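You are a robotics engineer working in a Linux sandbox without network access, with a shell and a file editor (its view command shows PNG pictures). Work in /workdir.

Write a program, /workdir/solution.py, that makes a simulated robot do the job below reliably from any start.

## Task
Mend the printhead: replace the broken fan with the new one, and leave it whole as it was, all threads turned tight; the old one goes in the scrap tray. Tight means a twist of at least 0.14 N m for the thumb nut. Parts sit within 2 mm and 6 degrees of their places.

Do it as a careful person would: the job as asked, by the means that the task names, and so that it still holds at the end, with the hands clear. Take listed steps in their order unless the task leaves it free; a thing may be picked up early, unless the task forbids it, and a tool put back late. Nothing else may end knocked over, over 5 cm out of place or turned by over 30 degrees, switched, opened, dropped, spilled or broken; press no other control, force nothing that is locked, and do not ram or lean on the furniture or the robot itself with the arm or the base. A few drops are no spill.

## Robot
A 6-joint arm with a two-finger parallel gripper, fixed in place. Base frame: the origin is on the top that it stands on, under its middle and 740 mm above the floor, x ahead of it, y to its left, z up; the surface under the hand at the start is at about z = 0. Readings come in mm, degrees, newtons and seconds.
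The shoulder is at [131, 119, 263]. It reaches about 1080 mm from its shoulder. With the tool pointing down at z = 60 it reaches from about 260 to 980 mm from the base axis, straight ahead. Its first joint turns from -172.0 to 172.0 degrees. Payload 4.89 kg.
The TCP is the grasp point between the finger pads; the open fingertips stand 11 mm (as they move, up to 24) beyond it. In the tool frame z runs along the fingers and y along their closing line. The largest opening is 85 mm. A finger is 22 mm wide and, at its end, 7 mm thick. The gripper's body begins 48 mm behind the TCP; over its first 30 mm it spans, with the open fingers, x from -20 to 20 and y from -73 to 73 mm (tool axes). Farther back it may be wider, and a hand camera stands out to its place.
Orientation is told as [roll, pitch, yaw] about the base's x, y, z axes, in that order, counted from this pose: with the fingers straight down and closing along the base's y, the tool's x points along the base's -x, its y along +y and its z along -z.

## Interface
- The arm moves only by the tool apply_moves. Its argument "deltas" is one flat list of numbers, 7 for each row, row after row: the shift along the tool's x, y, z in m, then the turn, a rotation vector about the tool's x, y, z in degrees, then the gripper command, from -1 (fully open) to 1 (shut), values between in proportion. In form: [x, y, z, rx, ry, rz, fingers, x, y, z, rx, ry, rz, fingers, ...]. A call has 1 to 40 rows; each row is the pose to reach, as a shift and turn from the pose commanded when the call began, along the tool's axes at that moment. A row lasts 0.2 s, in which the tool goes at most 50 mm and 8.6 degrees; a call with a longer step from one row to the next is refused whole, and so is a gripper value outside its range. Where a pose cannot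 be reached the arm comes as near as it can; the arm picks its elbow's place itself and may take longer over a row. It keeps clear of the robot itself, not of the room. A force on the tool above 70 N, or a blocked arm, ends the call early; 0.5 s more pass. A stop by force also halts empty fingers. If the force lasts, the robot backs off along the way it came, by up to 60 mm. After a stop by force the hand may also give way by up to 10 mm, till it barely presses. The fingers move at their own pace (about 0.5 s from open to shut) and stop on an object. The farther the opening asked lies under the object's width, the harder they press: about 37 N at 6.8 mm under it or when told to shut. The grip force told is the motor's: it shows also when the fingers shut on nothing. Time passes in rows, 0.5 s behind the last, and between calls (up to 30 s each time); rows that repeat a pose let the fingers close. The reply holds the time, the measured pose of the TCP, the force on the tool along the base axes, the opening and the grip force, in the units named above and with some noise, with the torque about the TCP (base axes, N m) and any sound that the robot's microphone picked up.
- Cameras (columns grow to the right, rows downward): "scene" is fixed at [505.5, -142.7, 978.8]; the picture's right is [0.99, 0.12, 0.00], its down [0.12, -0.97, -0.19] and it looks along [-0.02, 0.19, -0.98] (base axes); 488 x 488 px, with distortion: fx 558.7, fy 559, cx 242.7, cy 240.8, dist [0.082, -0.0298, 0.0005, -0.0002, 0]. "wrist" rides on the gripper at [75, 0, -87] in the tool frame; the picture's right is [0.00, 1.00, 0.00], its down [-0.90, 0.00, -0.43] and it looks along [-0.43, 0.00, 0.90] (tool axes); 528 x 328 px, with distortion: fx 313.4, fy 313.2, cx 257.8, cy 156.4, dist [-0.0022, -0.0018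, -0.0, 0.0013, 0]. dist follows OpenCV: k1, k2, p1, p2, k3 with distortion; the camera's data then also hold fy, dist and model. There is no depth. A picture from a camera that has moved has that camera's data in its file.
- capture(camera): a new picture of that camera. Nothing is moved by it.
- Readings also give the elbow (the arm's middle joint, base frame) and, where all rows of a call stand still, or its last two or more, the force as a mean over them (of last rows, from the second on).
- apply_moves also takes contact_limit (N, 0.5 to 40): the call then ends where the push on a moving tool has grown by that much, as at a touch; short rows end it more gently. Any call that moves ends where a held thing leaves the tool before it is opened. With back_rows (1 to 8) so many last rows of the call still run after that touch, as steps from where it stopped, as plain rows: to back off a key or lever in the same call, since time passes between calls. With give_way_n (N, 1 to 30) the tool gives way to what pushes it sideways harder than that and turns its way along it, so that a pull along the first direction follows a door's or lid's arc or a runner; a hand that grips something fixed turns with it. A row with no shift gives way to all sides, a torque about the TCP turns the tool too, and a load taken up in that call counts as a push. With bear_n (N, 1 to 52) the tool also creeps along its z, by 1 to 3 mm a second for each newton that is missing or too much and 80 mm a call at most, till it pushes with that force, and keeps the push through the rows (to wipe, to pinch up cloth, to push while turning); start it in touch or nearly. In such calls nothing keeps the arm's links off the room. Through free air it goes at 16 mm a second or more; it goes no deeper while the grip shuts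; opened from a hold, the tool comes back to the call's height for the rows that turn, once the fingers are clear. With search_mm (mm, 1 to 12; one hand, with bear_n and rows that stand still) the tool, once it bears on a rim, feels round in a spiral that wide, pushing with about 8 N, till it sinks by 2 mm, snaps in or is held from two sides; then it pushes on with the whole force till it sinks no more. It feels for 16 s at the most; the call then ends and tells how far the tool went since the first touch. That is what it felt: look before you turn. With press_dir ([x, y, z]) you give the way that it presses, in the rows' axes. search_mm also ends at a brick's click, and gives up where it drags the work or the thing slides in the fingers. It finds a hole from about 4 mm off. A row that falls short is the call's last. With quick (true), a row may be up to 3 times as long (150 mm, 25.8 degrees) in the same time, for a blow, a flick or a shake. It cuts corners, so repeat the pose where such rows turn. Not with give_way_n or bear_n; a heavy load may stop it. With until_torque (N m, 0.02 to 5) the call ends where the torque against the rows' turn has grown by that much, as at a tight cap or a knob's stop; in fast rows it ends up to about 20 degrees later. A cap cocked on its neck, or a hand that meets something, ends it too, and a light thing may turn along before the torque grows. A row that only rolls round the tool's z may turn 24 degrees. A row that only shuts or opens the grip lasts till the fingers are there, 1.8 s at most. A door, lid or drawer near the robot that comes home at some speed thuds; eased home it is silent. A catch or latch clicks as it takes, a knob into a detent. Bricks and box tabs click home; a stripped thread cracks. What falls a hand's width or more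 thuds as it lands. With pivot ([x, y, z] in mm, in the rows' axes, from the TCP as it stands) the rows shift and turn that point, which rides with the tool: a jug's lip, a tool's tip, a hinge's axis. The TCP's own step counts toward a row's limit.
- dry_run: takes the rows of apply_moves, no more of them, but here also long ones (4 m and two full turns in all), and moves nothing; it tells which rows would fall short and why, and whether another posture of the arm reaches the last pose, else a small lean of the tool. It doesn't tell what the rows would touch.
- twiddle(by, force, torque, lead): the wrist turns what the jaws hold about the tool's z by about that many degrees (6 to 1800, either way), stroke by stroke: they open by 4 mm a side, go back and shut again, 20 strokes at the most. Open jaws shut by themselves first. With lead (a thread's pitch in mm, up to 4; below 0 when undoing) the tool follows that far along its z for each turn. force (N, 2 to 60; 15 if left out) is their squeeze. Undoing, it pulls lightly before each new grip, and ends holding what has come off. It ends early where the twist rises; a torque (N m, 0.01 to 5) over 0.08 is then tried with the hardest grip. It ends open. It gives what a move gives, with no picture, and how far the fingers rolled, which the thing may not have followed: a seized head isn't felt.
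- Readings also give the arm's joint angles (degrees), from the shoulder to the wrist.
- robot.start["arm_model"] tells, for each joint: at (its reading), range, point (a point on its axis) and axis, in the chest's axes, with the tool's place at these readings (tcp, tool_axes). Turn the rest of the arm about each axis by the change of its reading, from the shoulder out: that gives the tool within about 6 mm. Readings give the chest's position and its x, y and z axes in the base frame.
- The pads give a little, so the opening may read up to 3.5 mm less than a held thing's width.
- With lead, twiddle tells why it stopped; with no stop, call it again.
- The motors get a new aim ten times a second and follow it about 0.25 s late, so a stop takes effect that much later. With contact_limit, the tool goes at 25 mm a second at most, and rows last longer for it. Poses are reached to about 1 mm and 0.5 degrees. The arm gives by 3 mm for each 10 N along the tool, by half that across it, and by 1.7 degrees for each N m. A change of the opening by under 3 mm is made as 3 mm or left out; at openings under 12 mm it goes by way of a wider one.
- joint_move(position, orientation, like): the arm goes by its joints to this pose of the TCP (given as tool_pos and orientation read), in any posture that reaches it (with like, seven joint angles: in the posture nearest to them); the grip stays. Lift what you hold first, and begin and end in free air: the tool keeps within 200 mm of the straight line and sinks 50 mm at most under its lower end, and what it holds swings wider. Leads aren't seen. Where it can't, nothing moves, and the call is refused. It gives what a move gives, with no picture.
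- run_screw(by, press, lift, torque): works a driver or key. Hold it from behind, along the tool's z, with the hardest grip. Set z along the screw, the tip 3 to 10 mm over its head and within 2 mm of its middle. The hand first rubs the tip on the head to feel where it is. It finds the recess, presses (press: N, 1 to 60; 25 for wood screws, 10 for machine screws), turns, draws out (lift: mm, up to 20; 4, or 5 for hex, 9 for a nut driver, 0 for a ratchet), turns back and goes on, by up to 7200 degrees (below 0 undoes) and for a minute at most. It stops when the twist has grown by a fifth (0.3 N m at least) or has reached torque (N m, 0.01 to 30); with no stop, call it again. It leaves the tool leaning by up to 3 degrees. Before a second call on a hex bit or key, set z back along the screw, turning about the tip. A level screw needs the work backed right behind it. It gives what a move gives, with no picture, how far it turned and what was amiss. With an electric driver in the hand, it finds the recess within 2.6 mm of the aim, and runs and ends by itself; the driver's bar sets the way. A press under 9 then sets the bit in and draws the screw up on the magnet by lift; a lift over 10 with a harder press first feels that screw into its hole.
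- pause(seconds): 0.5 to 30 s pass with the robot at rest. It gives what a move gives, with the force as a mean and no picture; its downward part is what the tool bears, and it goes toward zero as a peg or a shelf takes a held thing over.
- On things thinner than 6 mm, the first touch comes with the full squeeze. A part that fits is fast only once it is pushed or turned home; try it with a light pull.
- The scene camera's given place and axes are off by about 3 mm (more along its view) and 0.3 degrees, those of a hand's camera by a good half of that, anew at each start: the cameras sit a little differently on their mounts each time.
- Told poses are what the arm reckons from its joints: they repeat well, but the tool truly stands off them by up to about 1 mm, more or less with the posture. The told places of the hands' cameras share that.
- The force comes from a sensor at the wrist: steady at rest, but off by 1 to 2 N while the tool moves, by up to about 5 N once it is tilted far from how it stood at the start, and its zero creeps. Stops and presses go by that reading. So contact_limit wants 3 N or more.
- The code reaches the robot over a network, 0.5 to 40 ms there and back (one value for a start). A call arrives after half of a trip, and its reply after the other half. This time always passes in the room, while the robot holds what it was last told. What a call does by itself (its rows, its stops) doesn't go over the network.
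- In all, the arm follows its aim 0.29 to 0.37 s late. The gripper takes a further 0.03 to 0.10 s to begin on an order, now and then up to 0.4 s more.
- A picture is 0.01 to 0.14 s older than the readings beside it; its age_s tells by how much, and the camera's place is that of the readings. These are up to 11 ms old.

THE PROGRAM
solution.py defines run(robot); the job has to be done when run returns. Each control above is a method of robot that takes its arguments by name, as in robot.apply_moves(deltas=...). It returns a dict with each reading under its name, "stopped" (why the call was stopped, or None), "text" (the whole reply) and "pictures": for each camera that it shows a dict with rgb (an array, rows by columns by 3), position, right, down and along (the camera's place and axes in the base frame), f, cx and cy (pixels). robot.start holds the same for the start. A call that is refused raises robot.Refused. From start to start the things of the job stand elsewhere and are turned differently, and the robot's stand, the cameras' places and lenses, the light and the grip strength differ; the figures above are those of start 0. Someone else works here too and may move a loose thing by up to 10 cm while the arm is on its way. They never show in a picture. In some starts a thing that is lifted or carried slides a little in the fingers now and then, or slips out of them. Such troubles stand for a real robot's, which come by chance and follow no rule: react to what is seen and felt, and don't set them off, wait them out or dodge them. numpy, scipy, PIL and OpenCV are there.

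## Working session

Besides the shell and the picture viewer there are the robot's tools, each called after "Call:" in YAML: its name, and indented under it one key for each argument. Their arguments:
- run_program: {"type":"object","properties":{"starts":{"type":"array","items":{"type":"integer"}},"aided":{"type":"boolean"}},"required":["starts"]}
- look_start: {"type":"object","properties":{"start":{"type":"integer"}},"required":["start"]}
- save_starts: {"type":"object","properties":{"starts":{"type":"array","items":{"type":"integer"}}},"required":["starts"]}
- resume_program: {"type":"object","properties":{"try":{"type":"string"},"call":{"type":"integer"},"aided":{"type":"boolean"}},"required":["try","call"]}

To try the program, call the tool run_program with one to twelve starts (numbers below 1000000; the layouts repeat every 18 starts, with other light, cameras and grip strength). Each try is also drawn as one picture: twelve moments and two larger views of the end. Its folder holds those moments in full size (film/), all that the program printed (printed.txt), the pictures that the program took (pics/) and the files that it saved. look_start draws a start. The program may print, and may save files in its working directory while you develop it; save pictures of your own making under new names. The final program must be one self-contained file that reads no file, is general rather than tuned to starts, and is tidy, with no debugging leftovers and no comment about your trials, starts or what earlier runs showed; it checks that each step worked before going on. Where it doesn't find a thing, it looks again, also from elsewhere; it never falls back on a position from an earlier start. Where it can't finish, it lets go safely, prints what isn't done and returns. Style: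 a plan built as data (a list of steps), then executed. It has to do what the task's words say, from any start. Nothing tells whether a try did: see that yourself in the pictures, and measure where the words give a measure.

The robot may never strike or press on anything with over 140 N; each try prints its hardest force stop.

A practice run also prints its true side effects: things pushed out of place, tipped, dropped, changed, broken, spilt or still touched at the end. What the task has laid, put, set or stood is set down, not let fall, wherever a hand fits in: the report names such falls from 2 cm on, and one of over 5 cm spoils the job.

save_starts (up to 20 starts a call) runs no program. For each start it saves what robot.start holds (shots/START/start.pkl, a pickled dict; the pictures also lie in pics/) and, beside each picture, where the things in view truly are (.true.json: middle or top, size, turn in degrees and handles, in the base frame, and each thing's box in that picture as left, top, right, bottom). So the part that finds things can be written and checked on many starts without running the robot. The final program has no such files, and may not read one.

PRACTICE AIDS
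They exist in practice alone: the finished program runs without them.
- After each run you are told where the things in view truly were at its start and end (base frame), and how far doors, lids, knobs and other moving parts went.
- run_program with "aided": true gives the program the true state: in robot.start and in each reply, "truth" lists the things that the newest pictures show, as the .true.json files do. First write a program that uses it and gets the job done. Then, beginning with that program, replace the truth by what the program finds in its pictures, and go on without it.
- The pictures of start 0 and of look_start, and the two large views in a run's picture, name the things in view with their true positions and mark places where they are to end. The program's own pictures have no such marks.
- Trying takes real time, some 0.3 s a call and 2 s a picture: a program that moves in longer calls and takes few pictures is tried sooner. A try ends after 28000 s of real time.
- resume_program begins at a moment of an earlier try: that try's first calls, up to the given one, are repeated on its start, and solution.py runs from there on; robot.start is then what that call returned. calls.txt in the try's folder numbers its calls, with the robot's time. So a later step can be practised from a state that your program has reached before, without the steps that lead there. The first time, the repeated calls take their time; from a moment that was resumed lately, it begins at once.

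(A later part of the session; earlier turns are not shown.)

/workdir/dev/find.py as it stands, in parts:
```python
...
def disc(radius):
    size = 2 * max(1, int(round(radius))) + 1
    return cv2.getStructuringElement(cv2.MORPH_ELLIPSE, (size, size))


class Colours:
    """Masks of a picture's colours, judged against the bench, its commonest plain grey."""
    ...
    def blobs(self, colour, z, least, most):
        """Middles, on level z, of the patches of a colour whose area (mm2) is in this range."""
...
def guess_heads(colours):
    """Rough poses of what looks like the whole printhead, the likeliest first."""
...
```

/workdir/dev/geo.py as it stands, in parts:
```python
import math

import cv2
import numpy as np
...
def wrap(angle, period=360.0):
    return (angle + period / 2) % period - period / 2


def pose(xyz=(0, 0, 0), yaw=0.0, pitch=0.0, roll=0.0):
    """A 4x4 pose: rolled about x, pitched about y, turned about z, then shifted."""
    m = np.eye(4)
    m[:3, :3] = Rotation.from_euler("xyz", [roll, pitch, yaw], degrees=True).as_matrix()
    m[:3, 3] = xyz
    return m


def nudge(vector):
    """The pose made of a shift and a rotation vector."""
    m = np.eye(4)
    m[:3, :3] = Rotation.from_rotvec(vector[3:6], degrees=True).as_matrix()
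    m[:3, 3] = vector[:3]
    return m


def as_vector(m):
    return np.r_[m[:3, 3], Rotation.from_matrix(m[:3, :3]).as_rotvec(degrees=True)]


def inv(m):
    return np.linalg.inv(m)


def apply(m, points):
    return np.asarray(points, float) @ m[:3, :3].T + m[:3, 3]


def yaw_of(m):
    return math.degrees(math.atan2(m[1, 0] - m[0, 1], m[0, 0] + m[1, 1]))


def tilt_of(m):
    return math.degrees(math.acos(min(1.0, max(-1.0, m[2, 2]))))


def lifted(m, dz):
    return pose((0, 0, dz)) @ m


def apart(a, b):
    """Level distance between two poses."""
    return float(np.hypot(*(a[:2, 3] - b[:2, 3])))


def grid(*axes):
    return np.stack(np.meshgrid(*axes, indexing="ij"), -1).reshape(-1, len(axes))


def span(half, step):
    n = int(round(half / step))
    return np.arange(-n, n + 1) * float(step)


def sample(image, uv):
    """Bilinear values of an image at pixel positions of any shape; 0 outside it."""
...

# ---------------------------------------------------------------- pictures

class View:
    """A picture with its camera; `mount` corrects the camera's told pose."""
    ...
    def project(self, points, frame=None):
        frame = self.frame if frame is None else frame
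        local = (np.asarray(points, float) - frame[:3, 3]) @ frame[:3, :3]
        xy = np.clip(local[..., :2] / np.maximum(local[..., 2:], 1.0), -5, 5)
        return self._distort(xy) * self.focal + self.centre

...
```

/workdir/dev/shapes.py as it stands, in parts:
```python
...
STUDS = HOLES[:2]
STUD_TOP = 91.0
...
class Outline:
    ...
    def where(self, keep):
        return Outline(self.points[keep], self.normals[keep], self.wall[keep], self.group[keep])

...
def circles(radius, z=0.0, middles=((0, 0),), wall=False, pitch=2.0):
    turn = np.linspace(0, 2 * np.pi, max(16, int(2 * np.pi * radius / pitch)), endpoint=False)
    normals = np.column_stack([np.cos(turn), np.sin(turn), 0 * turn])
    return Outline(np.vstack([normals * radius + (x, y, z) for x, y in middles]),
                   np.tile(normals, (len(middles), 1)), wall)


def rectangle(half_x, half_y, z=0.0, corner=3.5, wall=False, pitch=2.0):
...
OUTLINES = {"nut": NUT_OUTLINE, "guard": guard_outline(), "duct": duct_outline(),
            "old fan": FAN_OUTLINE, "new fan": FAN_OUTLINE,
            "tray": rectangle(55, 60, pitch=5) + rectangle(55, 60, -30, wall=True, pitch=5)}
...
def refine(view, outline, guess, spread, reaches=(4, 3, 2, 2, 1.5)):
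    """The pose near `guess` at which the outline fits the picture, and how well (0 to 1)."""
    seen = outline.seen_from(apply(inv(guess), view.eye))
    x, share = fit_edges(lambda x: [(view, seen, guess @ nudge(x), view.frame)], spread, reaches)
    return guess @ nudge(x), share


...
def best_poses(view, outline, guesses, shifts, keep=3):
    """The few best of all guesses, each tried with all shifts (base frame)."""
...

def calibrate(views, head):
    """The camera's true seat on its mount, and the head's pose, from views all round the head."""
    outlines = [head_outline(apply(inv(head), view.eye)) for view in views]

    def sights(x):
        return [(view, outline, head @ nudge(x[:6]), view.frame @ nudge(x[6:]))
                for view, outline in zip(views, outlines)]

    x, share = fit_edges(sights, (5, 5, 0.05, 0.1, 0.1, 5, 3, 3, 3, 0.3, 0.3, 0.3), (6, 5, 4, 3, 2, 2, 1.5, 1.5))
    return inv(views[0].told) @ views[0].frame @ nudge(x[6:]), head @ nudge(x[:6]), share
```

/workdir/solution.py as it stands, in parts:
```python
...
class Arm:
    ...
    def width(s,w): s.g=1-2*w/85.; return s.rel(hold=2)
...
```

View /tmp/m0.png

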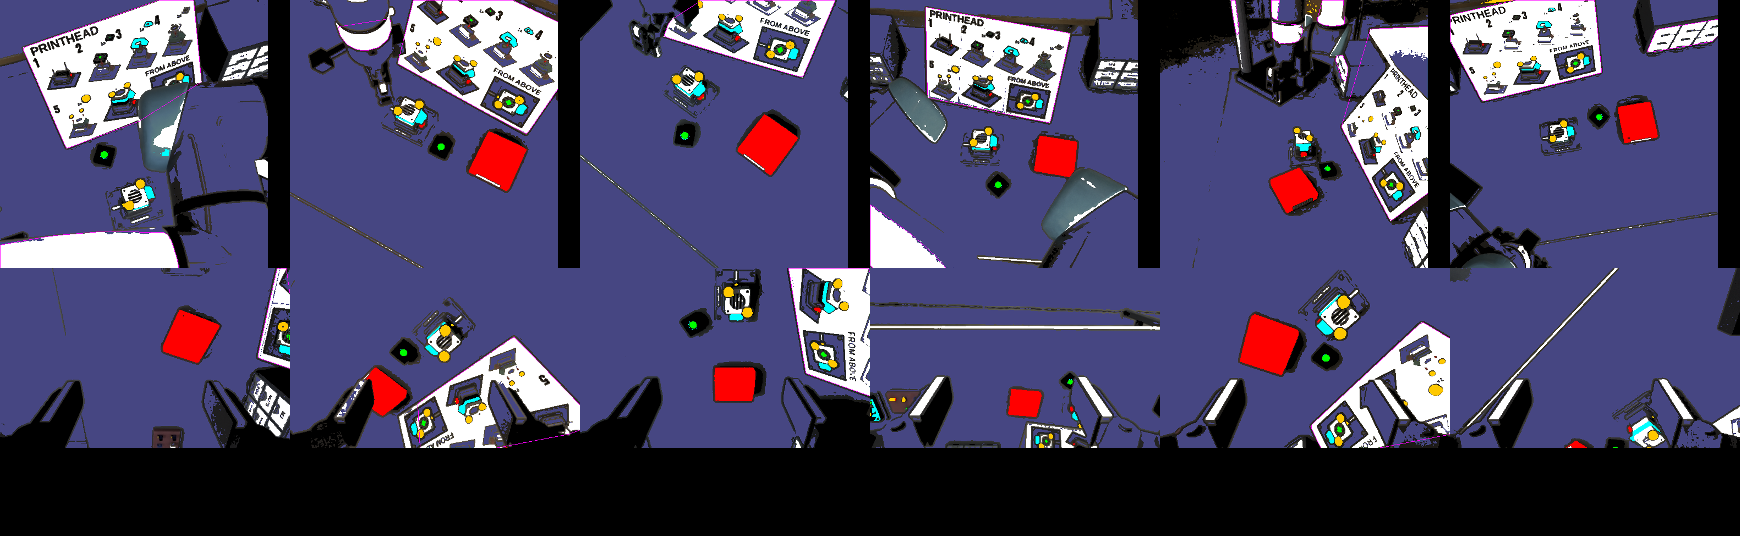

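```bash
cd /workdir; cat > dev/arm.py <<'EOF'
from find import *
#--
# ---------------------------------------------------------------- the arm
# The hand's frame sits at the TCP with z up the fingers and y along their closing line;
# the wrist camera is on its -x side.

TO_TOOL = np.array([-1.0, 1.0, -1.0])
FULL_OPENING = 85.0
WRIST_RANGE = 160.0


class Setback(Exception):
    """A step went wrong in a way that a fresh look and a new attempt may mend."""


def finger_reach(opening):
    """How far the fingertips stand beyond the TCP."""
    return float(np.interp(opening, (0, 22, 30, 50, 60, 72, 85), (24, 24.3, 23.8, 21.4, 19.2, 15.9, 11.1)))


def hand_points(opening):
    """Points on the lower and outer faces of the fingers, the gripper's body and the camera."""
    tip, half = -finger_reach(opening), opening / 2
    slices = [((-11, 0, 11), (half, half + 8), tip), ((-11, 0, 11), (half + 14,), tip + 14),
              ((-13, 0, 13), (half + 21,), tip + 30), ((-18, 0, 18), (half + 12, half + 32), tip + 48),
              ((-20, 0, 20), (0, 25, 50, 73), 50), ((-45, 45), (0, 30), 80), ((-100, -80, -58), (0, 22), 68)]
    return np.array([(x, side * y, z) for xs, ys, z in slices for x in xs for y in ys for side in (1, -1)], float)


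class Arm:
    """Straight moves, always reckoned from the measured pose."""

    def __init__(self, robot):
        self.robot = robot
        self.fingers = -1.0
        self.load = None
        self._read(robot.start)
        self.pillar = np.add(robot.start["arm_model"]["point"][0], robot.start["chest position"])[:2]
        x, y = self.hand[:2, 3] - self.pillar
        self.side_offset = math.hypot(x, y) * math.sin(math.atan2(y, x) - math.radians(self.joints[0]))
        self.wrist_zero = wrap(self.joints[6] - self.joints[0] + yaw_of(self.hand))

    def _read(self, reply):
        roll, pitch, yaw = reply["orientation"]
        self.hand = pose(reply["tool_pos"], yaw, pitch, roll)
        self.opening = reply["grip_width"]
        self.force = np.array(reply.get("mean force", reply["ft_force"]), float)
        self.twist = reply["wrist_torque"][2]
        self.joints = reply["joint angles"]
        self.stopped = reply["stopped"] or ""
        if self.load is not None and (self.opening < self.load - 6 or "left the tool" in self.stopped):
            self.load = None
            raise Setback("the part slipped out of the fingers")

    @property
    def at(self):
        return self.hand[:3, 3].copy()

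    def heading(self, xyz):
        """The hand's yaw at this place with the wrist in the middle of its range."""
        x, y = np.asarray(xyz)[:2] - self.pillar
        swing = math.asin(min(1.0, max(-1.0, self.side_offset / max(1.0, math.hypot(x, y)))))
        return math.degrees(math.atan2(y, x) - swing) + self.wrist_zero

    def wrist(self, goal):
        return wrap(self.heading(goal[:3, 3]) - yaw_of(goal))

    def reaches(self, goal):
        distance = np.linalg.norm(goal[:2, 3] - self.pillar)
        return 270 < distance < 900 - 0.2 * goal[2, 3] and abs(self.wrist(goal)) < WRIST_RANGE

    def _run(self, steps, rest=0, **limits):
        """Runs poses given relative to the hand; True if nothing stopped it."""
        rows = [np.r_[v[:3] * TO_TOOL / 1000, v[3:] * TO_TOOL, self.fingers] for v in map(as_vector, steps)]
        rows += rows[-1:] * rest
        self._read(self.robot.apply_moves(deltas=np.concatenate(rows).tolist(), **limits))
        return not self.stopped

    def move(self, goal, pace=35.0, rest=0, guard=None):
        """Goes straight to a pose. With a guard (N) it stops at a touch and returns False."""
        start = self.hand
        turn = self.heading(goal[:3, 3]) - self.wrist(goal) - self.heading(start[:3, 3]) + self.joints[6]
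        turn += wrap(yaw_of(goal) - yaw_of(start) - turn)
        lean = as_vector(inv(pose(yaw=turn) @ start) @ goal)[3:]
        shift = goal[:3, 3] - start[:3, 3]

        def partway(share):
            m = pose(yaw=share * turn) @ start @ nudge(np.r_[0, 0, 0, share * lean])
            m[:3, 3] = start[:3, 3] + share * shift
            return m

        count = max(1, math.ceil(max(np.linalg.norm(shift) / pace, (abs(turn) + np.linalg.norm(lean)) / 8)))
        if count > 36 or abs(turn) > 170:
            return self.move(partway(0.5), pace, 0, guard) and self.move(goal, pace, rest, guard)
        limits = {"contact_limit": guard} if guard else {}
        free = self._run([inv(start) @ partway(k / count) for k in range(1, count + 1)], rest, **limits)
        miss = as_vector(inv(self.hand) @ goal)
        if not guard and (not free or np.linalg.norm(miss[:3]) > 8 or np.linalg.norm(miss[3:]) > 4):
            raise Setback("the arm fell short of a pose")
        return free

    def settle(self, goal, within=0.25):
        """Goes to a pose nearby and takes out what is left of the error."""
        for _ in range(3):
            self.move(goal, pace=10, rest=1)
            miss = as_vector(inv(self.hand) @ goal)
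            if np.linalg.norm(miss[:2]) < within and np.linalg.norm(miss[3:]) < 2 * within:
                break

    def rise(self, dz, pace=35.0, guard=None):
        return self.move(lifted(self.hand, dz), pace, guard=guard)

    def open_to(self, opening):
        self.load = None
        self.fingers = 1 - 2 * opening / FULL_OPENING
        self._run([np.eye(4)], rest=1)

    def grip(self, width):
        """Shuts the fingers; True if they hold something of this width."""
        self.fingers = 1.0
        self._run([np.eye(4)], rest=2)
        self.load = width if -3.5 < self.opening - width < 2.2 else None
        return self.load is not None

    def twiddle(self, degrees, lead, torque):
        """Turns a nut for a while; True if it ends holding the nut."""
        self.load = None
        reply = self.robot.twiddle(by=degrees, lead=math.copysign(lead, degrees), force=15, torque=torque)
        self._read(reply)
        holding = reply["finger_force"] > 5 and self.opening > 12
        self.load = self.opening if holding else None
        self.fingers = 1.0 if holding else 1 - 2 * max(self.opening, 32) / FULL_OPENING
        return holding
EOF
cat > dev/job.py <<'EOF'
from arm import *
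from collections import namedtuple
#--
# ---------------------------------------------------------------- the things

# colour, area: the patch it is known by; width: across the grip; bite: how deep the fingertips go;
# period: the turn after which it looks the same; seat: the height of its top in the whole head.
Kind = namedtuple("Kind", "colour area width height bite period seat half")
KINDS = {
    "nut": Kind("brass", (170, 1300), 22, 15, 10.5, 360, 99, (11, 11)),
    "guard": Kind("white", (900, 5000), 50, 9, 7.0, 180, 84, (25, 25)),
    "duct": Kind("teal", (1300, 6500), 54, 14, 11.5, 360, 75, (27, 27)),
    "old fan": Kind("red", (90, 480), 50, 15, 12.5, 90, 61, (25, 25)),
    "new fan": Kind("green", (90, 480), 50, 15, 12.5, 90, 61, (25, 25)),
    "tray": Kind("red", (4000, 26000), 110, 30, 0, 180, 0, (55, 60)),
}
# Boxes (x from, x to, half of y, height) that hold the head.
HEAD_BOXES = [(-61, 61, 49, 9), (-36, 36, 33, 17), (-64, 0, 7, 38), (0, 52, 18, 76), (-28, 28, 28, 92)]
TRAY_FLOOR = 4.0
PITCH = 0.8
TIGHTENING_TORQUE = 0.2
TRAVEL_Z, SURVEY_Z = 150.0, 340.0
MAP_CELL, MAP_HALF = 4.0, 540.0


def kind_name(name):
    return "nut" if name.startswith("nut") else name


def kind(name):
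    return KINDS[kind_name(name)]


def outline_of(name):
    return OUTLINES[kind_name(name)]


def face_points(name):
    """Points of a part's frame at which its colour shows."""
    if kind_name(name) == "tray":
        return rectangle(40, 45, -15, pitch=8).points
    radii = {"nut": (5, 8), "guard": (19, 22), "duct": (19, 23)}.get(kind_name(name), (3, 6))
    return np.vstack([circles(radius).points for radius in radii])


def in_box(m, xy, low, high, margin):
    local = apply(inv(pose(m[:3, 3], yaw_of(m))), np.column_stack([xy, 0 * xy[:, 0]]))[:, :2]
    return ((local > np.subtract(low, margin)) & (local < np.add(high, margin))).all(1)


# ---------------------------------------------------------------- seeing the bench

class Bench:
    """What is known of the bench and the things on it, and the looking that tells it."""

    def __init__(self, robot, arm):
        self.robot, self.arm = robot, arm
        self.mount = np.eye(4)
        self.head = None
        self.where = {}
        self.bare = self.tall = None

    @property
    def level(self):
        return self.head[2, 3] if self.head is not None else 0.0

    def look(self, camera="wrist"):
        picture = self.robot.capture(camera=camera)["pictures"][camera]
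        return Colours(View(picture, self.mount if camera == "wrist" else np.eye(4)))

    def seat(self, name, stud=(0, 0)):
        return self.head @ pose((*stud, kind(name).seat))

    # -- the map

    def cells(self):
        return grid(span(MAP_HALF, MAP_CELL), span(MAP_HALF, MAP_CELL)) + self.map_middle

    def lookup(self, layer, xy):
        index = np.round((np.asarray(xy)[..., :2] - self.map_middle + MAP_HALF) / MAP_CELL).astype(int)
        index = np.clip(index, 0, len(layer) - 1)
        return layer[index[..., 0], index[..., 1]]

    def draw_map(self, looks):
        """From looks (with the hand's pose) all round the head: bare bench, and heights of other things."""
        self.map_middle = self.head[:2, 3].copy()
        xy = self.cells()
        side = int(math.sqrt(len(xy)))
        seen, bare = np.zeros(len(xy), bool), np.zeros(len(xy), bool)
        for colours, hand in looks:
            clear = np.ones(colours.paper.shape, np.uint8)
            for sign in (1, -1):
                finger = grid((-16, 16), (sign * 39, sign * 58, sign * 80), (-14, 10, 45))
                finger = finger[(finger[:, 2] > 0) | (np.abs(finger[:, 1]) < 60)]
                corners = colours.view.project(apply(hand, finger)).astype(np.int32)
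                cv2.fillConvexPoly(clear, cv2.convexHull(corners), 0)
            uv = colours.view.project(np.column_stack([xy, np.full(len(xy), self.level)]))
            visible = sample(clear.astype(np.float32), uv) > 0.99
            plain = cv2.morphologyEx((colours.masks["bench"] & ~colours.paper).astype(np.uint8), cv2.MORPH_OPEN, disc(3))
            seen |= visible
            bare |= visible & (sample(plain.astype(np.float32), uv) > 0.99)
        known = np.linalg.norm(xy - self.map_middle, axis=1) < 100
        for name, m in self.where.items():
            known |= in_box(m, xy, np.negative(kind(name).half), kind(name).half, 28)
        other = (seen & ~bare & ~known).reshape(side, side).astype(np.uint8)
        other = cv2.morphologyEx(other, cv2.MORPH_OPEN, disc(3))
        self.tall = np.minimum(3 * MAP_CELL * ndimage.distance_transform_edt(other), 280)
        self.bare = MAP_CELL * ndimage.distance_transform_edt(bare.reshape(side, side))

    def heights(self, xy, margin, without=None):
        """How high things stand over the bench within the margin of these places."""
        tall = self.lookup(self.tall, xy)
        top = np.where(tall > 0, tall + 3 * margin, -50.0)
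        for low, high, half, height in HEAD_BOXES:
            top = np.maximum(top, np.where(in_box(self.head, xy, (low, -half), (high, half), margin), height, top))
        for name, m in self.where.items():
            if name == without:
                continue
            half = np.array(kind(name).half, float)
            inside = in_box(m, xy, -half, half + ((20, 0) if name == "duct" else 0), margin)
            if name == "tray":
                inside &= ~in_box(m, xy, -half + 4, half - 4, -margin)
            top = np.maximum(top, np.where(inside, m[2, 3] - self.level, top))
        return top

    def crowding(self, hand, opening, without=None, margins=((2, 1.0), (7, 0.1), (16, 0.02))):
        """How much the hand at this pose would be in the way of things; 0 if well clear."""
        points = apply(hand, hand_points(opening))
        return sum(weight * np.clip(self.heights(points[:, :2], margin, without) + 2 + self.level - points[:, 2], 0, 10).sum()
                   for margin, weight in margins)

    # -- finding parts

    def sightings(self, colours, name):
        """Rough places of a loose thing in a picture, nearest to its last known place first."""
        own = kind(name)
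        found = []
        for point in colours.blobs(own.colour, self.level + own.height, *own.area):
            near = circles(14).points + point
            if colours.share("paper", point[None]) > 0.5 or np.linalg.norm(point - self.head[:3, 3]) > 900:
                continue
            if self.tall is not None and self.lookup(self.tall, point) > 60:
                continue
            if name == "new fan" and colours.share("black", near) < 0.4:
                continue
            found.append(point)
        last = self.where.get(name, self.head)[:3, 3]
        return sorted(found, key=lambda point: np.linalg.norm(point - last))

    def fit(self, colours, name, guesses, shifts, spread):
        """The best fitting pose from these guesses and shifts, with its merit (0 to 1)."""
        best = (None, 0.0)
        for guess in best_poses(colours.view, outline_of(name), guesses, shifts):
            m, share = refine(colours.view, outline_of(name), guess, spread)
            merit = share * min(1.0, 0.3 + 1.4 * colours.share(kind(name).colour, apply(m, face_points(name))))
            if merit > best[1]:
                best = (m, merit)
        return best

    def fit_lying(self, colours, name, point):
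        """The pose of a thing that lies flat about where the ray to this point goes, or None."""
        own, eye = kind(name), colours.view.eye
        reach, step = (27, 3) if name == "tray" else (12, 1.5)
        yaws = [0] if kind_name(name) == "nut" else np.arange(0, own.period, 5)
        best = (None, 0.0)
        for height in own.height + np.array([0, 6, 46, 54, 61, 68, 75, 84, 90]):
            middle = eye + (point - eye) * (self.level + height - eye[2]) / (point[2] - eye[2])
            if height > own.height + 6 and np.linalg.norm(middle[:2] - self.head[:2, 3]) > 50:
                continue
            spread = (3, 3, 0.3, 0.2, 0.2, 3) if kind_name(name) in ("nut", "tray") else (3, 3, 3, 3, 3, 3)
            m, merit = self.fit(colours, name, [pose(middle, yaw) for yaw in yaws],
                                grid(span(reach, step), span(reach, step), [0]), spread)
            if merit > best[1] + 0.05:
                best = (m, merit)
            if best[1] > 0.75 or name == "tray":
                break
        note("lying", name, best)
        return best[0] if best[1] > (0.35 if name == "tray" else 0.5) else None

    def find_in(self, colours, name):
        for point in self.sightings(colours, name)[:4]:
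            m = self.fit_lying(colours, name, point)
            twins = [other for key, other in self.where.items() if key != name and kind_name(key) == kind_name(name)]
            if m is not None and all(apart(m, other) > 12 for other in twins):
                self.where[name] = m
                return m
        return None

    def fit_seated(self, colours, name):
        """The pose of a plate on the studs, at or over its seat, or None."""
        spread = (1, 1, 2, 2, 2, 1.5)
        m, merit = self.fit(colours, name, [self.seat(name)], grid([0], [0], np.arange(0.0, 36, 1.5)), spread)
        note("seated", name, (m, merit))
        return m if merit > 0.5 and apart(m, self.head) < 4 else None

    def nut_height(self, colours, stud):
        """How far over its seat a nut stands on this stud, or None."""
        seat = self.seat("nut", stud)
        m, merit = self.fit(colours, "nut", [seat], grid([0], [0], np.arange(-1.0, 8)), (0.15, 0.15, 3, 0.3, 0.3, 0.1))
        note("nut on stud", stud, (m, merit))
        return m[2, 3] - seat[2, 3] if merit > 0.5 and apart(m, seat) < 1.5 else None

    def fit_held(self, colours, name, last):
        """The pose of the held part, which may have slid from `last` (in the hand's frame), or None."""
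        hand, is_nut = self.arm.hand, kind_name(name) == "nut"
        spread = (2, 1, 0.4, 0.3, 1, 0.1) if is_nut else (2, 1, 2, 0.7, 3, 1)
        m, share = refine(colours.view, outline_of(name), hand @ last, spread)
        guesses = [hand @ pose(last[:3, 3]) @ pose(pitch=pitch) @ pose(-last[:3, 3]) @ last for pitch in span(24, 4)]
        shifts = grid(span(12, 1.5), [0], span(9, 3)) @ hand[:3, :3].T
        other, merit = self.fit(colours, name, guesses, shifts, (2, 1, 2, 0.7, 3, 1))
        if merit > share + (0.08 if is_nut else 0.02):
            m, share = other, merit
        note("held", name, (m, share), as_vector(inv(hand) @ m))
        return m if share > 0.42 else None


# ---------------------------------------------------------------- the work

class Job:
    def __init__(self, robot):
        self.arm = Arm(robot)
        self.bench = Bench(robot, self.arm)
        self.held = None
        self.in_hand = None
        self.bad_spots = []

    # -- getting about

    def travel(self, goal, rest=0):
        """Up, across and down to a pose, clear of everything on the bench."""
        arm, bench = self.arm, self.bench
        z = SURVEY_Z
        if bench.tall is not None:
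            path = np.linspace(arm.at, goal[:3, 3], 30)
            z = SURVEY_Z if bench.lookup(bench.tall, path).max() > 110 else TRAVEL_Z
        z += bench.level
        if arm.at[2] < z - 15:
            arm.rise(z - arm.at[2])
        over = lifted(goal, max(0.0, z - goal[2, 3]))
        arm.move(over, rest=rest if over[2, 3] == goal[2, 3] else 0)
        if over[2, 3] > goal[2, 3]:
            arm.move(goal, pace=25, rest=rest)

    def over(self, xy, z, wrist=None):
        """A hand pose over a place, with this wrist angle or else with little turning."""
        wrist = np.clip(self.arm.joints[6], -110, 110) if wrist is None else wrist
        outward = np.asarray(xy)[:2] - self.arm.pillar
        distance = np.linalg.norm(outward)
        xy = self.arm.pillar + outward * np.clip(distance, 290, 890 - 0.2 * z) / distance
        return pose((*xy, self.bench.level + z), self.arm.heading(xy) - wrist)

    def over_head(self, z):
        """The hand over the stack, fingers across its free sides."""
        options = [pose((*self.bench.head[:2, 3], self.bench.level + z), yaw_of(self.bench.head) + turn)
                   for turn in (0, 180)]
        return min(options, key=lambda goal: abs(self.arm.wrist(goal)))

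    def look_from(self, goal):
        self.travel(goal, rest=2)
        return self.bench.look()

    # -- the survey

    def find_head(self):
        arm, bench = self.arm, self.bench
        arm.open_to(FULL_OPENING)
        here = self.over(arm.at, SURVEY_Z, 0)
        sweep = [self.over(arm.pillar + pose(yaw=bearing)[:2, 0] * distance, SURVEY_Z, 0)
                 for turn in (0, 35, 70, 105, 70, 35, 0, -35, -70, -105) for distance in (330, 620)
                 for bearing in [np.clip(arm.heading(arm.at) + turn, -140, 140)]]
        for lookout in [None, here] + sweep:
            guesses = [] if lookout is None else guess_heads(self.look_from(lookout))
            for guess in (guesses + guess_heads(bench.look("scene")))[:3]:
                if self.confirm_head(guess):
                    return
        raise Setback("the printhead is nowhere to be seen")

    def confirm_head(self, guess):
        """Looks from four sides, high up; the head must show at one place from all of them."""
        wrists = sorted((-135, -45, 45, 135), reverse=self.arm.joints[6] > 0)
        looks, heads = [], []
        for wrist in wrists:
            looks.append((self.look_from(self.over(guess[:2, 3], SURVEY_Z, wrist)), self.arm.hand))
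            heads.append([head for head in guess_heads(looks[-1][0]) if apart(head, guess) < 40][:1])
            if len(heads) == 2 and not any(heads):
                return False
        heads = sum(heads, [])
        middle = np.median([head[:3, 3] for head in heads], axis=0)
        heads = [head for head in heads if apart(head, pose(middle)) < 7]
        if len(heads) < 2:
            return False
        spout = np.column_stack([grid([30, 34, 38], span(12, 4)), np.full(21, 71.0)])
        yaw = yaw_of(heads[0]) + np.mean([wrap(yaw_of(head) - yaw_of(heads[0]), 180) for head in heads])
        self.bench.head = max((pose(middle, yaw + turn) for turn in (0, 180)),
                              key=lambda head: sum(colours.share("teal", apply(head, spout)) for colours, _ in looks))
        self.survey = looks
        return True

    def map_bench(self):
        bench = self.bench
        for colours, _ in self.survey:
            if "tray" not in bench.where:
                bench.find_in(colours, "tray")
            for point in bench.sightings(colours, "new fan")[:1]:
                bench.where.setdefault("new fan", pose(point))
        bench.draw_map(self.survey)

    def feel_bench(self):
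        """Touches the bench with the fingertips to learn its height."""
        arm, bench = self.arm, self.bench
        goal = self.free_spot("nut 1", pose((0, 0, -14)))
        arm.open_to(kind("nut").width)
        self.travel(lifted(goal, 10))
        if arm.rise(-26, pace=1.2, guard=4):
            self.bad_spots.append(goal)
            raise Setback("no bench under the hand")
        bench.head[2, 3] = arm.at[2] - finger_reach(arm.opening)
        arm.rise(10)

    def measure_head(self):
        bench = self.bench
        self.arm.open_to(FULL_OPENING)
        wrists = sorted((-135, -45, 45, 135), reverse=self.arm.joints[6] > 0)
        views = [self.look_from(self.over(bench.head[:2, 3], 136, wrist)).view for wrist in wrists]
        mount, head, share = calibrate(views, bench.head)
        note("calibrate", as_vector(mount), as_vector(head), share)
        if share < 0.55:
            raise Setback("the printhead's edges do not fit the pictures")
        bench.mount, bench.head = mount, pose(head[:3, 3], yaw_of(head))
        for number, stud in enumerate(STUDS, 1):
            bench.where[f"nut {number}"] = bench.seat("nut", stud)
        for name in ("guard", "duct", "old fan"):
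            bench.where[name] = bench.seat(name)

    # -- finding and taking

    def locate(self, name):
        """The pose of a thing, from over its last known place or else from a search."""
        bench = self.bench
        last = bench.where.get(name, bench.head)[:2, 3]
        height = TRAVEL_Z + (50 if name == "tray" else 0)
        lookouts = [(last, height, None), (last, 240, -90), (last, 240, 90), None]
        lookouts += [(middle, SURVEY_Z, wrist) for middle in (last, bench.head[:2, 3]) for wrist in (135, 45, -45, -135)]
        for lookout in lookouts:
            colours = bench.look("scene") if lookout is None else self.look_from(self.over(*lookout))
            if lookout is lookouts[0] and bench.find_in(colours, name) is not None:
                return bench.where[name]
            for point in bench.sightings(colours, name)[:2]:
                if bench.find_in(self.look_from(self.over(point, height)), name) is not None:
                    return bench.where[name]
        raise Setback(f"the {name} is nowhere to be seen")

    def grasp_for(self, name, m):
        """The hand pose for taking a part at pose m that is clearest of other things."""
        own = kind(name)
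        above = pose((0, 0, finger_reach(own.width) - own.bite))
        turns = {"nut": range(0, 360, 15), "duct": (0, 180)}.get(kind_name(name), (0, 90, 180, 270))
        base = m if tilt_of(m) > 2 else pose(m[:3, 3], yaw_of(m))

        def cost(turn):
            hand = base @ pose(yaw=turn) @ above
            on_head = min(abs(self.arm.wrist(self.bench.head @ pose(yaw=turn + k * own.period))) for k in range(4))
            on_head = 0 if kind_name(name) == "nut" else on_head
            return (self.bench.crowding(hand, own.width + 12, name) + 1000 * (not self.arm.reaches(hand))
                    + 0.004 * abs(self.arm.wrist(hand)) + 0.01 * on_head + 20 * (on_head > 150))

        return base @ pose(yaw=min(turns, key=cost)) @ above

    def close_on(self, name, m, hand):
        """Comes down from just over a part, grips it and sees how it sits in the fingers."""
        arm = self.arm
        if not arm.move(hand, pace=4, guard=8):
            arm.rise(30)
            raise Setback(f"the fingers met something on the way to the {name}")
        arm.settle(hand, within=0.5)
        if not arm.grip(kind(name).width):
            arm.open_to(kind(name).width + 14)
            arm.rise(30)
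            raise Setback(f"the fingers missed the {name}")
        self.held, self.in_hand = name, inv(arm.hand) @ m
        self.in_hand[1, 3] = 0
        self.see_held()

    def see_held(self):
        """The held part's pose in the base frame, by a new picture."""
        m = self.bench.fit_held(self.bench.look(), self.held, self.in_hand)
        if m is None:
            raise Setback(f"the {self.held} sits badly in the fingers")
        self.in_hand = inv(self.arm.hand) @ m
        return m

    def pick_up(self, name, m):
        arm, bench = self.arm, self.bench
        hand = self.grasp_for(name, m)
        arm.open_to(kind(name).width + 14)
        on_head = apart(m, bench.head) < 60
        self.travel(lifted(hand, max(36.0, bench.level + 122 - hand[2, 3] if on_head else 0)), rest=2)
        colours = bench.look()
        again = bench.fit_seated(colours, name) if apart(m, bench.head) < 4 else None
        again = bench.find_in(colours, name) if again is None else again
        if again is None or apart(again, m) > 6:
            raise Setback(f"the {name} is no longer where it was")
        if tilt_of(again) < 2:
            again = pose(again[:3, 3], yaw_of(again))
        period = 1 if kind_name(name) == "nut" else 90
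        again = again @ pose(yaw=period * round((yaw_of(m) - yaw_of(again)) / period))
        self.close_on(name, again, self.grasp_for(name, again) if tilt_of(again) > 2 else
                      pose(again[:3, 3], yaw_of(hand) + wrap(yaw_of(again) - yaw_of(m))) @ pose((0, 0, np.linalg.norm(hand[:3, 3] - m[:3, 3]))))
        clear = bench.level + STUD_TOP + kind(name).height + 4 - again[2, 3] if on_head else 8
        if not arm.rise(clear, pace=4, guard=14):
            arm.rise(hand[2, 3] - arm.at[2], pace=4, guard=6)
            self.let_go()
            raise Setback(f"the {name} does not come free")

    # -- setting down

    def free_spot(self, name, in_hand):
        """The hand pose that sets a part down on bare bench near the head, with room all round."""
        bench, own = self.bench, kind(name)
        radius = np.hypot(*own.half) + (12 if name == "duct" else 0)
        ring = np.vstack([circles(r, pitch=8).points[:, :2] for r in (radius / 2, radius + 8, radius + 24)])
        options = []
        for distance in range(110, 260, 15):
            for xy in circles(distance, pitch=20).points[:, :2] + bench.head[:2, 3]:
                room = bench.lookup(bench.bare, xy) - radius
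                if room < 8 or any(apart(pose((*xy, 0)), bad) < 50 for bad in self.bad_spots):
                    continue
                crowd = (bench.heights(ring + xy, 2, name) > 0).mean()
                options.append((distance / 40 + 100 * crowd + max(0, 45 - room) / 10, xy))
        best = (np.inf, None)
        for cost, xy in sorted(options, key=lambda option: option[0])[:40]:
            for turn in (0, 90, 180, 270):
                hand = pose((*xy, bench.level + own.height - in_hand[2, 3]), yaw_of(self.over_head(0)) + turn)
                if self.arm.reaches(hand):
                    total = cost + bench.crowding(hand, own.width + 14, name) + 0.6 * (turn > 0) + abs(self.arm.wrist(hand)) / 200
                    best = min(best, (total, hand), key=lambda option: option[0])
        if best[1] is None:
            raise Setback(f"no room on the bench for the {name}")
        return best[1]

    def let_go(self, by=14.0):
        name = self.held
        self.bench.where[name] = self.arm.hand @ self.in_hand
        self.held = None
        self.arm.open_to(kind(name).width + by)

    def lower_onto(self, hand):
        """Lowers the held part till it touches; True if that is at about the height of this pose."""
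        if self.arm.move(lifted(hand, -5), pace=1.6, guard=4):
            return False
        return self.arm.at[2] - hand[2, 3] < 12

    def lay_aside(self):
        """Sets the held part down on the bench."""
        for _ in range(4):
            hand = self.free_spot(self.held, self.in_hand)
            self.travel(lifted(hand, 22))
            if self.lower_onto(hand):
                self.let_go()
                self.arm.rise(40)
                return
            self.bad_spots.append(hand)
        raise Setback(f"found no place to set the {self.held} down")

    def on_bench(self, name, m):
        return apart(m, self.bench.head) > 85 and m[2, 3] < self.bench.level + kind(name).height + 8

    def see_on_head(self, name):
        colours = self.look_from(self.over_head(132))
        m = self.bench.fit_seated(colours, name)
        if m is not None:
            self.bench.where[name] = m
        return m

    def fetch(self, name):
        """The pose of a plate, looking on the studs first if it was last there."""
        last = self.bench.where.get(name)
        m = self.see_on_head(name) if last is not None and apart(last, self.bench.head) < 30 else None
        return self.locate(name) if m is None else m

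    def check_laid(self, name):
        """Looks at the part just set down, from where the hand is."""
        self.arm.move(self.arm.hand, rest=1)
        m = self.bench.find_in(self.bench.look(), name)
        if m is None or not self.on_bench(name, m):
            raise Setback(f"the {name} is not where it was set down")

    # -- the steps

    def at_nut(self, stud, height, wrist):
        """The hand pose for turning a nut that stands this far over its seat."""
        top = self.bench.seat("nut", stud)[:3, 3] + (0, 0, height)
        return pose(top + (0, 0, finger_reach(22) - kind("nut").bite - 1), self.arm.heading(top) - wrist)

    def unscrew(self, name, stud):
        arm, bench = self.arm, self.bench
        arm.open_to(38)
        self.travel(lifted(self.at_nut(stud, 0, 75), 22), rest=2)
        for _ in range(8):
            height = bench.nut_height(bench.look(), stud)
            if height is None:
                return self.take_off(name)
            bench.where[name] = lifted(bench.seat(name, stud), height)
            hand = self.at_nut(stud, height, 75)
            if not arm.move(hand, pace=4, guard=8):
                raise Setback(f"the fingers met something on the way to {name}")
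            arm.settle(hand)
            if arm.twiddle(-1800, PITCH, 0.5):
                break
            arm.move(arm.hand, rest=1)
        else:
            raise Setback(f"{name} does not come off")
        self.held, self.in_hand = name, pose((0, 0, kind(name).bite - finger_reach(22)))
        if not arm.rise(10, pace=3, guard=8):
            self.let_go()
            raise Setback(f"{name} is still on its thread")
        self.lay_aside()
        self.check_laid(name)

    def take_off(self, name):
        m = self.locate(name) if kind_name(name) == "nut" else self.fetch(name)
        if not self.on_bench(name, m):
            self.pick_up(name, m)
            self.lay_aside()
            self.check_laid(name)

    def in_tray(self, m):
        local = inv(self.bench.where["tray"]) @ m
        return bool((np.abs(local[:2, 3]) < np.subtract(kind("tray").half, 22)).all() and local[2, 3] < -5)

    def scrap(self, name):
        arm, bench = self.arm, self.bench
        arm.open_to(FULL_OPENING)
        self.locate("tray")
        m = self.fetch(name)
        if self.in_tray(m):
            return
        self.pick_up(name, m)
        for _ in range(4):
            tray = bench.where["tray"]
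            z = bench.level + TRAY_FLOOR + kind(name).height - self.in_hand[2, 3]
            hands = [pose((*tray[:2, 3], z), yaw_of(tray) + turn) for turn in (0, 90, 180, 270)]
            hand = min(hands, key=lambda h: bench.crowding(h, 58, name) + 1000 * (not arm.reaches(h)) + abs(arm.wrist(h)) / 200)
            self.travel(lifted(hand, 50), rest=2)
            shifts = grid(span(9, 3), span(9, 3), [0])
            again, merit = bench.fit(bench.look(), "tray", [tray], shifts, (3, 3, 0.3, 0.2, 0.2, 3))
            note("tray again", (again, merit))
            if merit > 0.25 and apart(again, tray) < 6 and self.lower_onto(hand):
                break
            self.locate("tray")
        else:
            raise Setback("cannot get into the scrap tray")
        self.let_go(by=8)
        arm.rise(60, pace=15)
        colours = self.look_from(lifted(arm.hand, 70))
        if bench.find_in(colours, "tray") is None or bench.find_in(colours, name) is None or not self.in_tray(bench.where[name]):
            raise Setback(f"the {name} is not in the tray")

    def is_seated(self, name, m):
        error = inv(self.bench.seat(name)) @ m
        return (np.linalg.norm(error[:2, 3]) < 1.5 and abs(error[2, 3]) < 1.2 and tilt_of(error) < 2.5
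                and abs(wrap(yaw_of(error), kind(name).period)) < 3)

    def line_up(self, name, seat, gap):
        """Brings the held part over its seat, its foot this far over the studs' tips."""
        arm, bench, own = self.arm, self.bench, kind(name)
        over = lifted(seat, STUD_TOP + gap + own.height - own.seat)

        def hand_for():
            if kind_name(name) == "nut":
                upright = pose(yaw=yaw_of(self.in_hand))
                return pose(over[:3, 3], arm.heading(over[:3, 3]) + 75) @ upright @ inv(self.in_hand)
            hands = [over @ pose(yaw=turn) @ inv(self.in_hand) for turn in range(0, 360, own.period)]
            return min(hands, key=lambda hand: abs(arm.wrist(hand)) + 60 * (abs(wrap(yaw_of(hand) - yaw_of(seat), 180)) > 45))

        if apart(arm.hand, over) > 15:
            self.travel(lifted(hand_for(), 12), rest=1)
            self.see_held()
        for _ in range(4):
            if tilt_of(self.in_hand) > 14:
                raise Setback(f"the {name} has turned in the fingers")
            arm.settle(hand_for())
            error = inv(over) @ self.see_held()
            if np.linalg.norm(error[:2, 3]) < 0.35 and tilt_of(error) < 1.2:
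                return

    def mount(self, name):
        arm, bench = self.arm, self.bench
        m = self.fetch(name)
        if self.is_seated(name, m):
            return
        self.pick_up(name, m)
        seat = bench.seat(name)
        for _ in range(4):
            self.line_up(name, seat, 4)
            if self.thread_on(name, seat):
                break
        else:
            raise Setback(f"the {name} does not go onto the studs")
        self.let_go()
        m = self.see_on_head(name)
        if m is None or not self.is_seated(name, m):
            raise Setback(f"the {name} is not on its seat")

    def thread_on(self, name, seat):
        """Lowers the lined-up plate down the studs; True if it gets to its seat."""
        arm = self.arm

        def left():
            return (arm.hand @ self.in_hand)[2, 3] - seat[2, 3]

        start = arm.hand
        for _ in range(5):
            arm.rise(-left() - 3, pace=2, guard=7)
            if left() < 1.2:
                return True
            error = as_vector(inv(seat) @ self.see_held())
            note("stuck", left(), error, arm.force)
            if left() < 1.2:
                return True
            if start[2, 3] - arm.at[2] < 5.5:
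                break
            part = pose((0, 0, error[2] + 0.5))
            turn = round(yaw_of(inv(seat) @ arm.hand @ self.in_hand) / 90) * 90
            arm.move(seat @ part @ pose(yaw=turn) @ inv(self.in_hand), pace=2, guard=10)
        arm.rise(start[2, 3] - arm.at[2], pace=3, guard=20)
        return False

    def start_nut(self, name, stud):
        """Fetches a nut and sets it on the tip of its stud."""
        arm, bench = self.arm, self.bench
        self.pick_up(name, self.locate(name))
        seat = bench.seat(name, stud)
        for _ in range(4):
            self.line_up(name, seat, 3)
            arm.rise(-9, pace=0.8, guard=4)
            height = self.see_held()[2, 3] - seat[2, 3]
            note("nut on tip", height, arm.force)
            if height < 6.2:
                self.held = None
                bench.where[name] = lifted(seat, height)
                return
            arm.rise(5)
        raise Setback(f"{name} does not find its stud")

    def screw_on(self, name, stud):
        arm, bench = self.arm, self.bench
        height = None
        if apart(bench.where[name], bench.seat(name, stud)) < 10:
            arm.open_to(38)
            height = bench.nut_height(self.look_from(lifted(self.at_nut(stud, 0, -75), 26)), stud)
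        if height is None:
            self.start_nut(name, stud)
        for _ in range(8):
            if height is not None:
                hand = self.at_nut(stud, height, -75)
                if not arm.move(hand, pace=4, guard=8):
                    raise Setback(f"the fingers met something on the way to {name}")
                arm.settle(hand)
            arm.twiddle(1800, PITCH, TIGHTENING_TORQUE)
            tight = "rose to the torque" in arm.stopped
            arm.open_to(34)
            height = bench.nut_height(bench.look(), stud)
            if height is None:
                raise Setback(f"{name} has left its stud")
            if tight and height < 0.9:
                arm.rise(30)
                return
        raise Setback(f"{name} does not get tight")

    def inspect(self):
        bench = self.bench
        self.arm.open_to(FULL_OPENING)
        colours = self.look_from(self.over_head(136))
        heights = [bench.nut_height(colours, stud) for stud in STUDS]
        if any(height is None or height > 0.9 for height in heights):
            raise Setback("a nut is not down on the guard")

    # -- after a setback

    def empty_hand(self):
        """Sets down what is held, or notes where it was lost."""
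        if self.held is not None and self.arm.load is None:
            self.bench.where[self.held] = self.arm.hand @ self.in_hand
            self.held = None
        if self.held is not None:
            self.lay_aside()

    def withdraw(self):
        self.arm.rise(max(0.0, self.bench.level + 250 - self.arm.at[2]))


PLAN = [
    ("find the printhead", Job.find_head, ()),
    ("map the bench", Job.map_bench, ()),
    ("feel the bench's height", Job.feel_bench, ()),
    ("measure the printhead", Job.measure_head, ()),
    ("undo the first nut", Job.unscrew, ("nut 1", STUDS[0])),
    ("undo the second nut", Job.unscrew, ("nut 2", STUDS[1])),
    ("take the guard off", Job.take_off, ("guard",)),
    ("take the duct off", Job.take_off, ("duct",)),
    ("put the broken fan in the scrap tray", Job.scrap, ("old fan",)),
    ("fit the new fan", Job.mount, ("new fan",)),
    ("fit the duct", Job.mount, ("duct",)),
    ("fit the guard", Job.mount, ("guard",)),
    ("tighten the first nut", Job.screw_on, ("nut 1", STUDS[0])),
    ("tighten the second nut", Job.screw_on, ("nut 2", STUDS[1])),
    ("inspect the printhead", Job.inspect, ()),
]
ATTEMPTS = 7


def attempt(job, title, step, arguments):
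    for _ in range(ATTEMPTS):
        try:
            job.empty_hand()
            step(job, *arguments)
            return True
        except (Setback, job.arm.robot.Refused) as trouble:
            print(f"{title}: {trouble}")
    return False


def run(robot):
    job = Job(robot)
    for number, (title, step, arguments) in enumerate(PLAN):
        if not attempt(job, title, step, arguments):
            print("Not done: " + "; ".join(entry[0] for entry in PLAN[number:]))
            break
        print(f"done: {title}")
    attempt(job, "withdraw the hand", Job.withdraw, ())
EOF
cat > dev/wrap.py <<'EOF'


# ======== practice only
import pickle as _pk, time as _time, traceback as _tb
np.set_printoptions(precision=2, suppress=True, linewidth=200)
_LOG = open("trace.txt", "w"); _REC = []; _STATE = {}
_N = {"nut": "thumb nut", "guard": "fan guard", "duct": "fan duct", "old fan": "broken fan", "new fan": "new fan", "tray": "scrap tray"}
def _fmt(a):
    if isinstance(a, tuple) and len(a) == 2 and (a[0] is None or getattr(a[0], "shape", 0) == (4, 4)):
        return "None" if a[0] is None else f"{a[0][:3,3]} yaw {yaw_of(a[0]):.1f} tilt {tilt_of(a[0]):.1f} merit {a[1]:.2f}"
    return f"{a:.2f}" if isinstance(a, float) else str(a)
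def note(*a):
    extra = ""
    if len(a) > 1 and _REC and "truth" in _REC[-1][2]:
        nm = _N.get(kind_name(a[1])) if isinstance(a[1], str) else ("thumb nut" if a[0] == "nut on stud" else None)
        extra = " TRUE " + str([(x["centre"], x["yaw"], x["tilt"]) for x in _REC[-1][2]["truth"] if x["name"] == nm and "centre" in x]) if nm else ""
    _LOG.write("   # " + " ".join(_fmt(x) for x in a) + extra + "\n"); _LOG.flush()
_print = print
def print(*a):
    _print(*a); _LOG.write("== " + " ".join(map(str, a)) + "\n"); _LOG.flush()
class _Spy:
    def __init__(s, r): s.r = r; s.start = r.start; s.Refused = r.Refused; s.pics = 0
    def __getattr__(s, name):
        def call(**kw):
            r = getattr(s.r, name)(**kw)
            k = {a: (len(b) // 7 if a == "deltas" else b) for a, b in kw.items()}
            _REC.append((name, kw, {a: b for a, b in r.items() if a != "pictures"}))
            if name == "capture":
                s.pics += 1; _LOG.write(f"{len(_REC)} capture {kw['camera']} pic {s.pics}\n")
            elif "tool_pos" in r:
                ex = {a: b for a, b in r.items() if a in ("fingers rolled", "strokes") or "sound" in a or "heard" in a}
                _LOG.write(f"{len(_REC)} {name[:5]} {list(k.values())} t{r['t']} {r['tool_pos']} {r['orientation']} F{r['ft_force']} Tz{r['wrist_torque'][2]} w{r['grip_width']} f{r['finger_force']} j7 {r['joint angles'][6]} {ex or ''} {(r['stopped'] or '')[:75]}\n")
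            return r
        return call
_run = run; _attempt = attempt
def attempt(job, title, step, arguments):
    b = job.bench
    _STATE[title] = dict(call=len(_REC), mount=b.mount, head=b.head, where=dict(b.where), tall=b.tall, bare=b.bare, map_middle=getattr(b, "map_middle", None))
    return _attempt(job, title, step, arguments)
def run(robot):
    t = _time.time()
    try: _run(_Spy(robot))
    except Exception: _LOG.write(_tb.format_exc()); raise
    finally:
        _LOG.write(f"wall {_time.time() - t:.0f}\n"); _LOG.flush(); _pk.dump((_REC, _STATE), open("rec.pkl", "wb"))
EOF
cat > dev/build.py <<'EOF'
import sys,re
parts=[open('/workdir/dev/geo.py').read().replace("import math\n","import math\nfrom collections import namedtuple\n")]
for n in ('shapes','find','arm','job'):
    parts.append(open(f'/workdir/dev/{n}.py').read().split('#--\n',1)[1])
s='\n\n'.join(parts)
if 'final' in sys.argv:
    s=re.sub(r'^ *note\(.*\)\n','',s,flags=re.M)
else:
    s+=open('/workdir/dev/wrap.py').read()
open('/workdir/solution.py','w').write(s)
compile(s,'solution.py','exec'); print(len(s.splitlines()),'lines')
EOF
python3 dev/build.py
```

```text
1334 lines
```

Call:
run_program:
  starts: [0,3]
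  aided: true

```text
start 0: the program ran to its end; ended at 1000 s after 449 calls; force stops 0; side effects: none; picture: runs/009_start0/film.png
truly, at the start (base frame, mm): new fan middle [582.0, 179.0, 8.0], turned -107.0 degrees; fan duct middle [470.0, 130.0, 68.0], turned 0.0 degrees; fan guard middle [460.0, 130.0, 79.0], turned 0.0 degrees; thumb nut middle [480.0, 150.0, 91.0], turned 0.0 degrees; thumb nut middle [440.0, 110.0, 91.0], turned 0.0 degrees; broken fan middle [460.0, 130.0, 54.0], turned 0.0 degrees; scrap tray top [644.0, 32.0, 4.0], turned 138.0 degrees; scrap tray middle [644.0, 32.0, 15.0], turned 138.0 degrees
truly, at the end (base frame, mm): new fan middle [554.0, 170.0, 11.0], turned -123.0 degrees; fan duct middle [373.0, -78.0, 7.0], turned 0.0 degrees; fan guard middle [496.0, -82.0, 5.0], turned 0.0 degrees; thumb nut middle [365.0, -79.0, 8.0], turned -123.0 degrees; thumb nut middle [580.0, -70.0, 9.0], turned 120.0 degrees; broken fan middle [644.0, 30.0, 12.0], turned -41.0 degrees; scrap tray top [644.0, 32.0, 4.0], turned 138.0 degrees; leaflet middle [384.0, 369.0, 133.0], turned 9.0 degrees; scrap tray middle [644.0, 32.0, 15.0], turned 138.0 degrees
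done: find the printhead
done: map the bench
done: feel the bench's height
done: measure the printhead
undo the first nut: the part slipped out of the fingers
undo the first nut: found no place to set the nut 1 down
undo the first nut: found no place to set the nut 1 down
undo the first nut: found no place to set the nut 1 down
undo the first nut: found no place to set the nut 1 down
undo the first nut: the part slipped out of the fingers
done: undo the first nut
undo the second nut: the part slipped out of the fingers
done: undo the second nut
done: take the guard off
done: take the duct off
done: put the broken fan in the scrap tray
fit the new fan: the part slipped out of the fingers
fit the new fan: the part slipped out of the fingers
fit the new fan: the new fan is nowhere to be seen
fit the new fan: the new fan is nowhere to be seen
fit the new fan: the new fan is nowhere to be seen
fit the new fan: the new fan is nowhere to be seen
fit the new fan: the new fan is nowhere to be seen
Not done: fit the new fan; fit the duct; fit the guard; tighten the first nut; tighten the second nut; inspect the printhead

start 3: the program ran to its end; ended at 502 s after 140 calls; force stops 0; side effects: head duct is still touched; picture: runs/009_start3/film.png
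truly, at the start (base frame, mm): new fan middle [303.0, 674.0, 8.0], turned -111.0 degrees; fan duct middle [180.0, 780.0, 68.0], turned -90.0 degrees; fan guard middle [180.0, 790.0, 79.0], turned -90.0 degrees; thumb nut middle [200.0, 770.0, 91.0], turned -90.0 degrees; thumb nut middle [160.0, 810.0, 91.0], turned -90.0 degrees; broken fan middle [180.0, 790.0, 54.0], turned -90.0 degrees; scrap tray top [108.0, 581.0, 4.0], turned 18.0 degrees; scrap tray middle [108.0, 581.0, 15.0], turned 18.0 degrees; stepper driver middle [145.0, 176.0, 18.0], turned -90.0 degrees; stepper driver middle [195.0, 176.0, 18.0], turned -90.0 degrees
truly, at the end (base frame, mm): new fan middle [303.0, 674.0, 8.0], turned -111.0 degrees; fan duct middle [37.0, 721.0, 22.0], turned -90.0 degrees; fan guard middle [320.0, 790.0, 5.0], turned -90.0 degrees; thumb nut middle [59.0, 820.0, 8.0], turned -75.0 degrees; thumb nut middle [60.0, 760.0, 8.0], turned -75.0 degrees; broken fan middle [180.0, 790.0, 54.0], turned -90.0 degrees; scrap tray middle [108.0, 581.0, 15.0], turned 18.0 degrees
done: find the printhead
done: map the bench
done: feel the bench's height
done: measure the printhead
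done: undo the first nut
done: undo the second nut
done: take the guard off
take the duct off: no room on the bench for the duct
take the duct off: no room on the bench for the duct
take the duct off: no room on the bench for the duct
take the duct off: no room on the bench for the duct
take the duct off: no room on the bench for the duct
take the duct off: no room on the bench for the duct
take the duct off: no room on the bench for the duct
Not done: take the duct off; put the broken fan in the scrap tray; fit the new fan; fit the duct; fit the guard; tighten the first nut; tighten the second nut; inspect the printhead
withdraw the hand: no room on the bench for the duct
withdraw the hand: no room on the bench for the duct
withdraw the hand: no room on the bench for the duct
withdraw the hand: no room on the bench for the duct
withdraw the hand: no room on the bench for the duct
withdraw the hand: no room on the bench for the duct
withdraw the hand: no room on the bench for the duct
```

```bash
cd /workdir; ls runs; for d in runs/008* runs/009*; do echo $d; grep -e '^==' -e wall -e Error $d/trace.txt; done
```

```text
002_start0
003_start0
004_start0
005_start0
006_start0
007_start0
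009_start0
009_start3
runs/008*
runs/009_start0
== done: find the printhead
== done: map the bench
== done: feel the bench's height
== done: measure the printhead
== undo the first nut: the part slipped out of the fingers
== undo the first nut: found no place to set the nut 1 down
== undo the first nut: found no place to set the nut 1 down
== undo the first nut: found no place to set the nut 1 down
== undo the first nut: found no place to set the nut 1 down
== undo the first nut: the part slipped out of the fingers
== done: undo the first nut
== undo the second nut: the part slipped out of the fingers
== done: undo the second nut
== done: take the guard off
== done: take the duct off
== done: put the broken fan in the scrap tray
== fit the new fan: the part slipped out of the fingers
== fit the new fan: the part slipped out of the fingers
== fit the new fan: the new fan is nowhere to be seen
== fit the new fan: the new fan is nowhere to be seen
== fit the new fan: the new fan is nowhere to be seen
== fit the new fan: the new fan is nowhere to be seen
== fit the new fan: the new fan is nowhere to be seen
== Not done: fit the new fan; fit the duct; fit the guard; tighten the first nut; tighten the second nut; inspect the printhead
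wall 486
runs/009_start3
== done: find the printhead
== done: map the bench
== done: feel the bench's height
== done: measure the printhead
== done: undo the first nut
== done: undo the second nut
== done: take the guard off
== take the duct off: no room on the bench for the duct
== take the duct off: no room on the bench for the duct
== take the duct off: no room on the bench for the duct
== take the duct off: no room on the bench for the duct
== take the duct off: no room on the bench for the duct
== take the duct off: no room on the bench for the duct
== take the duct off: no room on the bench for the duct
== Not done: take the duct off; put the broken fan in the scrap tray; fit the new fan; fit the duct; fit the guard; tighten the first nut; tighten the second nut; inspect the printhead
== withdraw the hand: no room on the bench for the duct
== withdraw the hand: no room on the bench for the duct
== withdraw the hand: no room on the bench for the duct
== withdraw the hand: no room on the bench for the duct
== withdraw the hand: no room on the bench for the duct
== withdraw the hand: no room on the bench for the duct
== withdraw the hand: no room on the bench for the duct
wall 246grep: runs/008*/trace.txt: No such file or directory
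```

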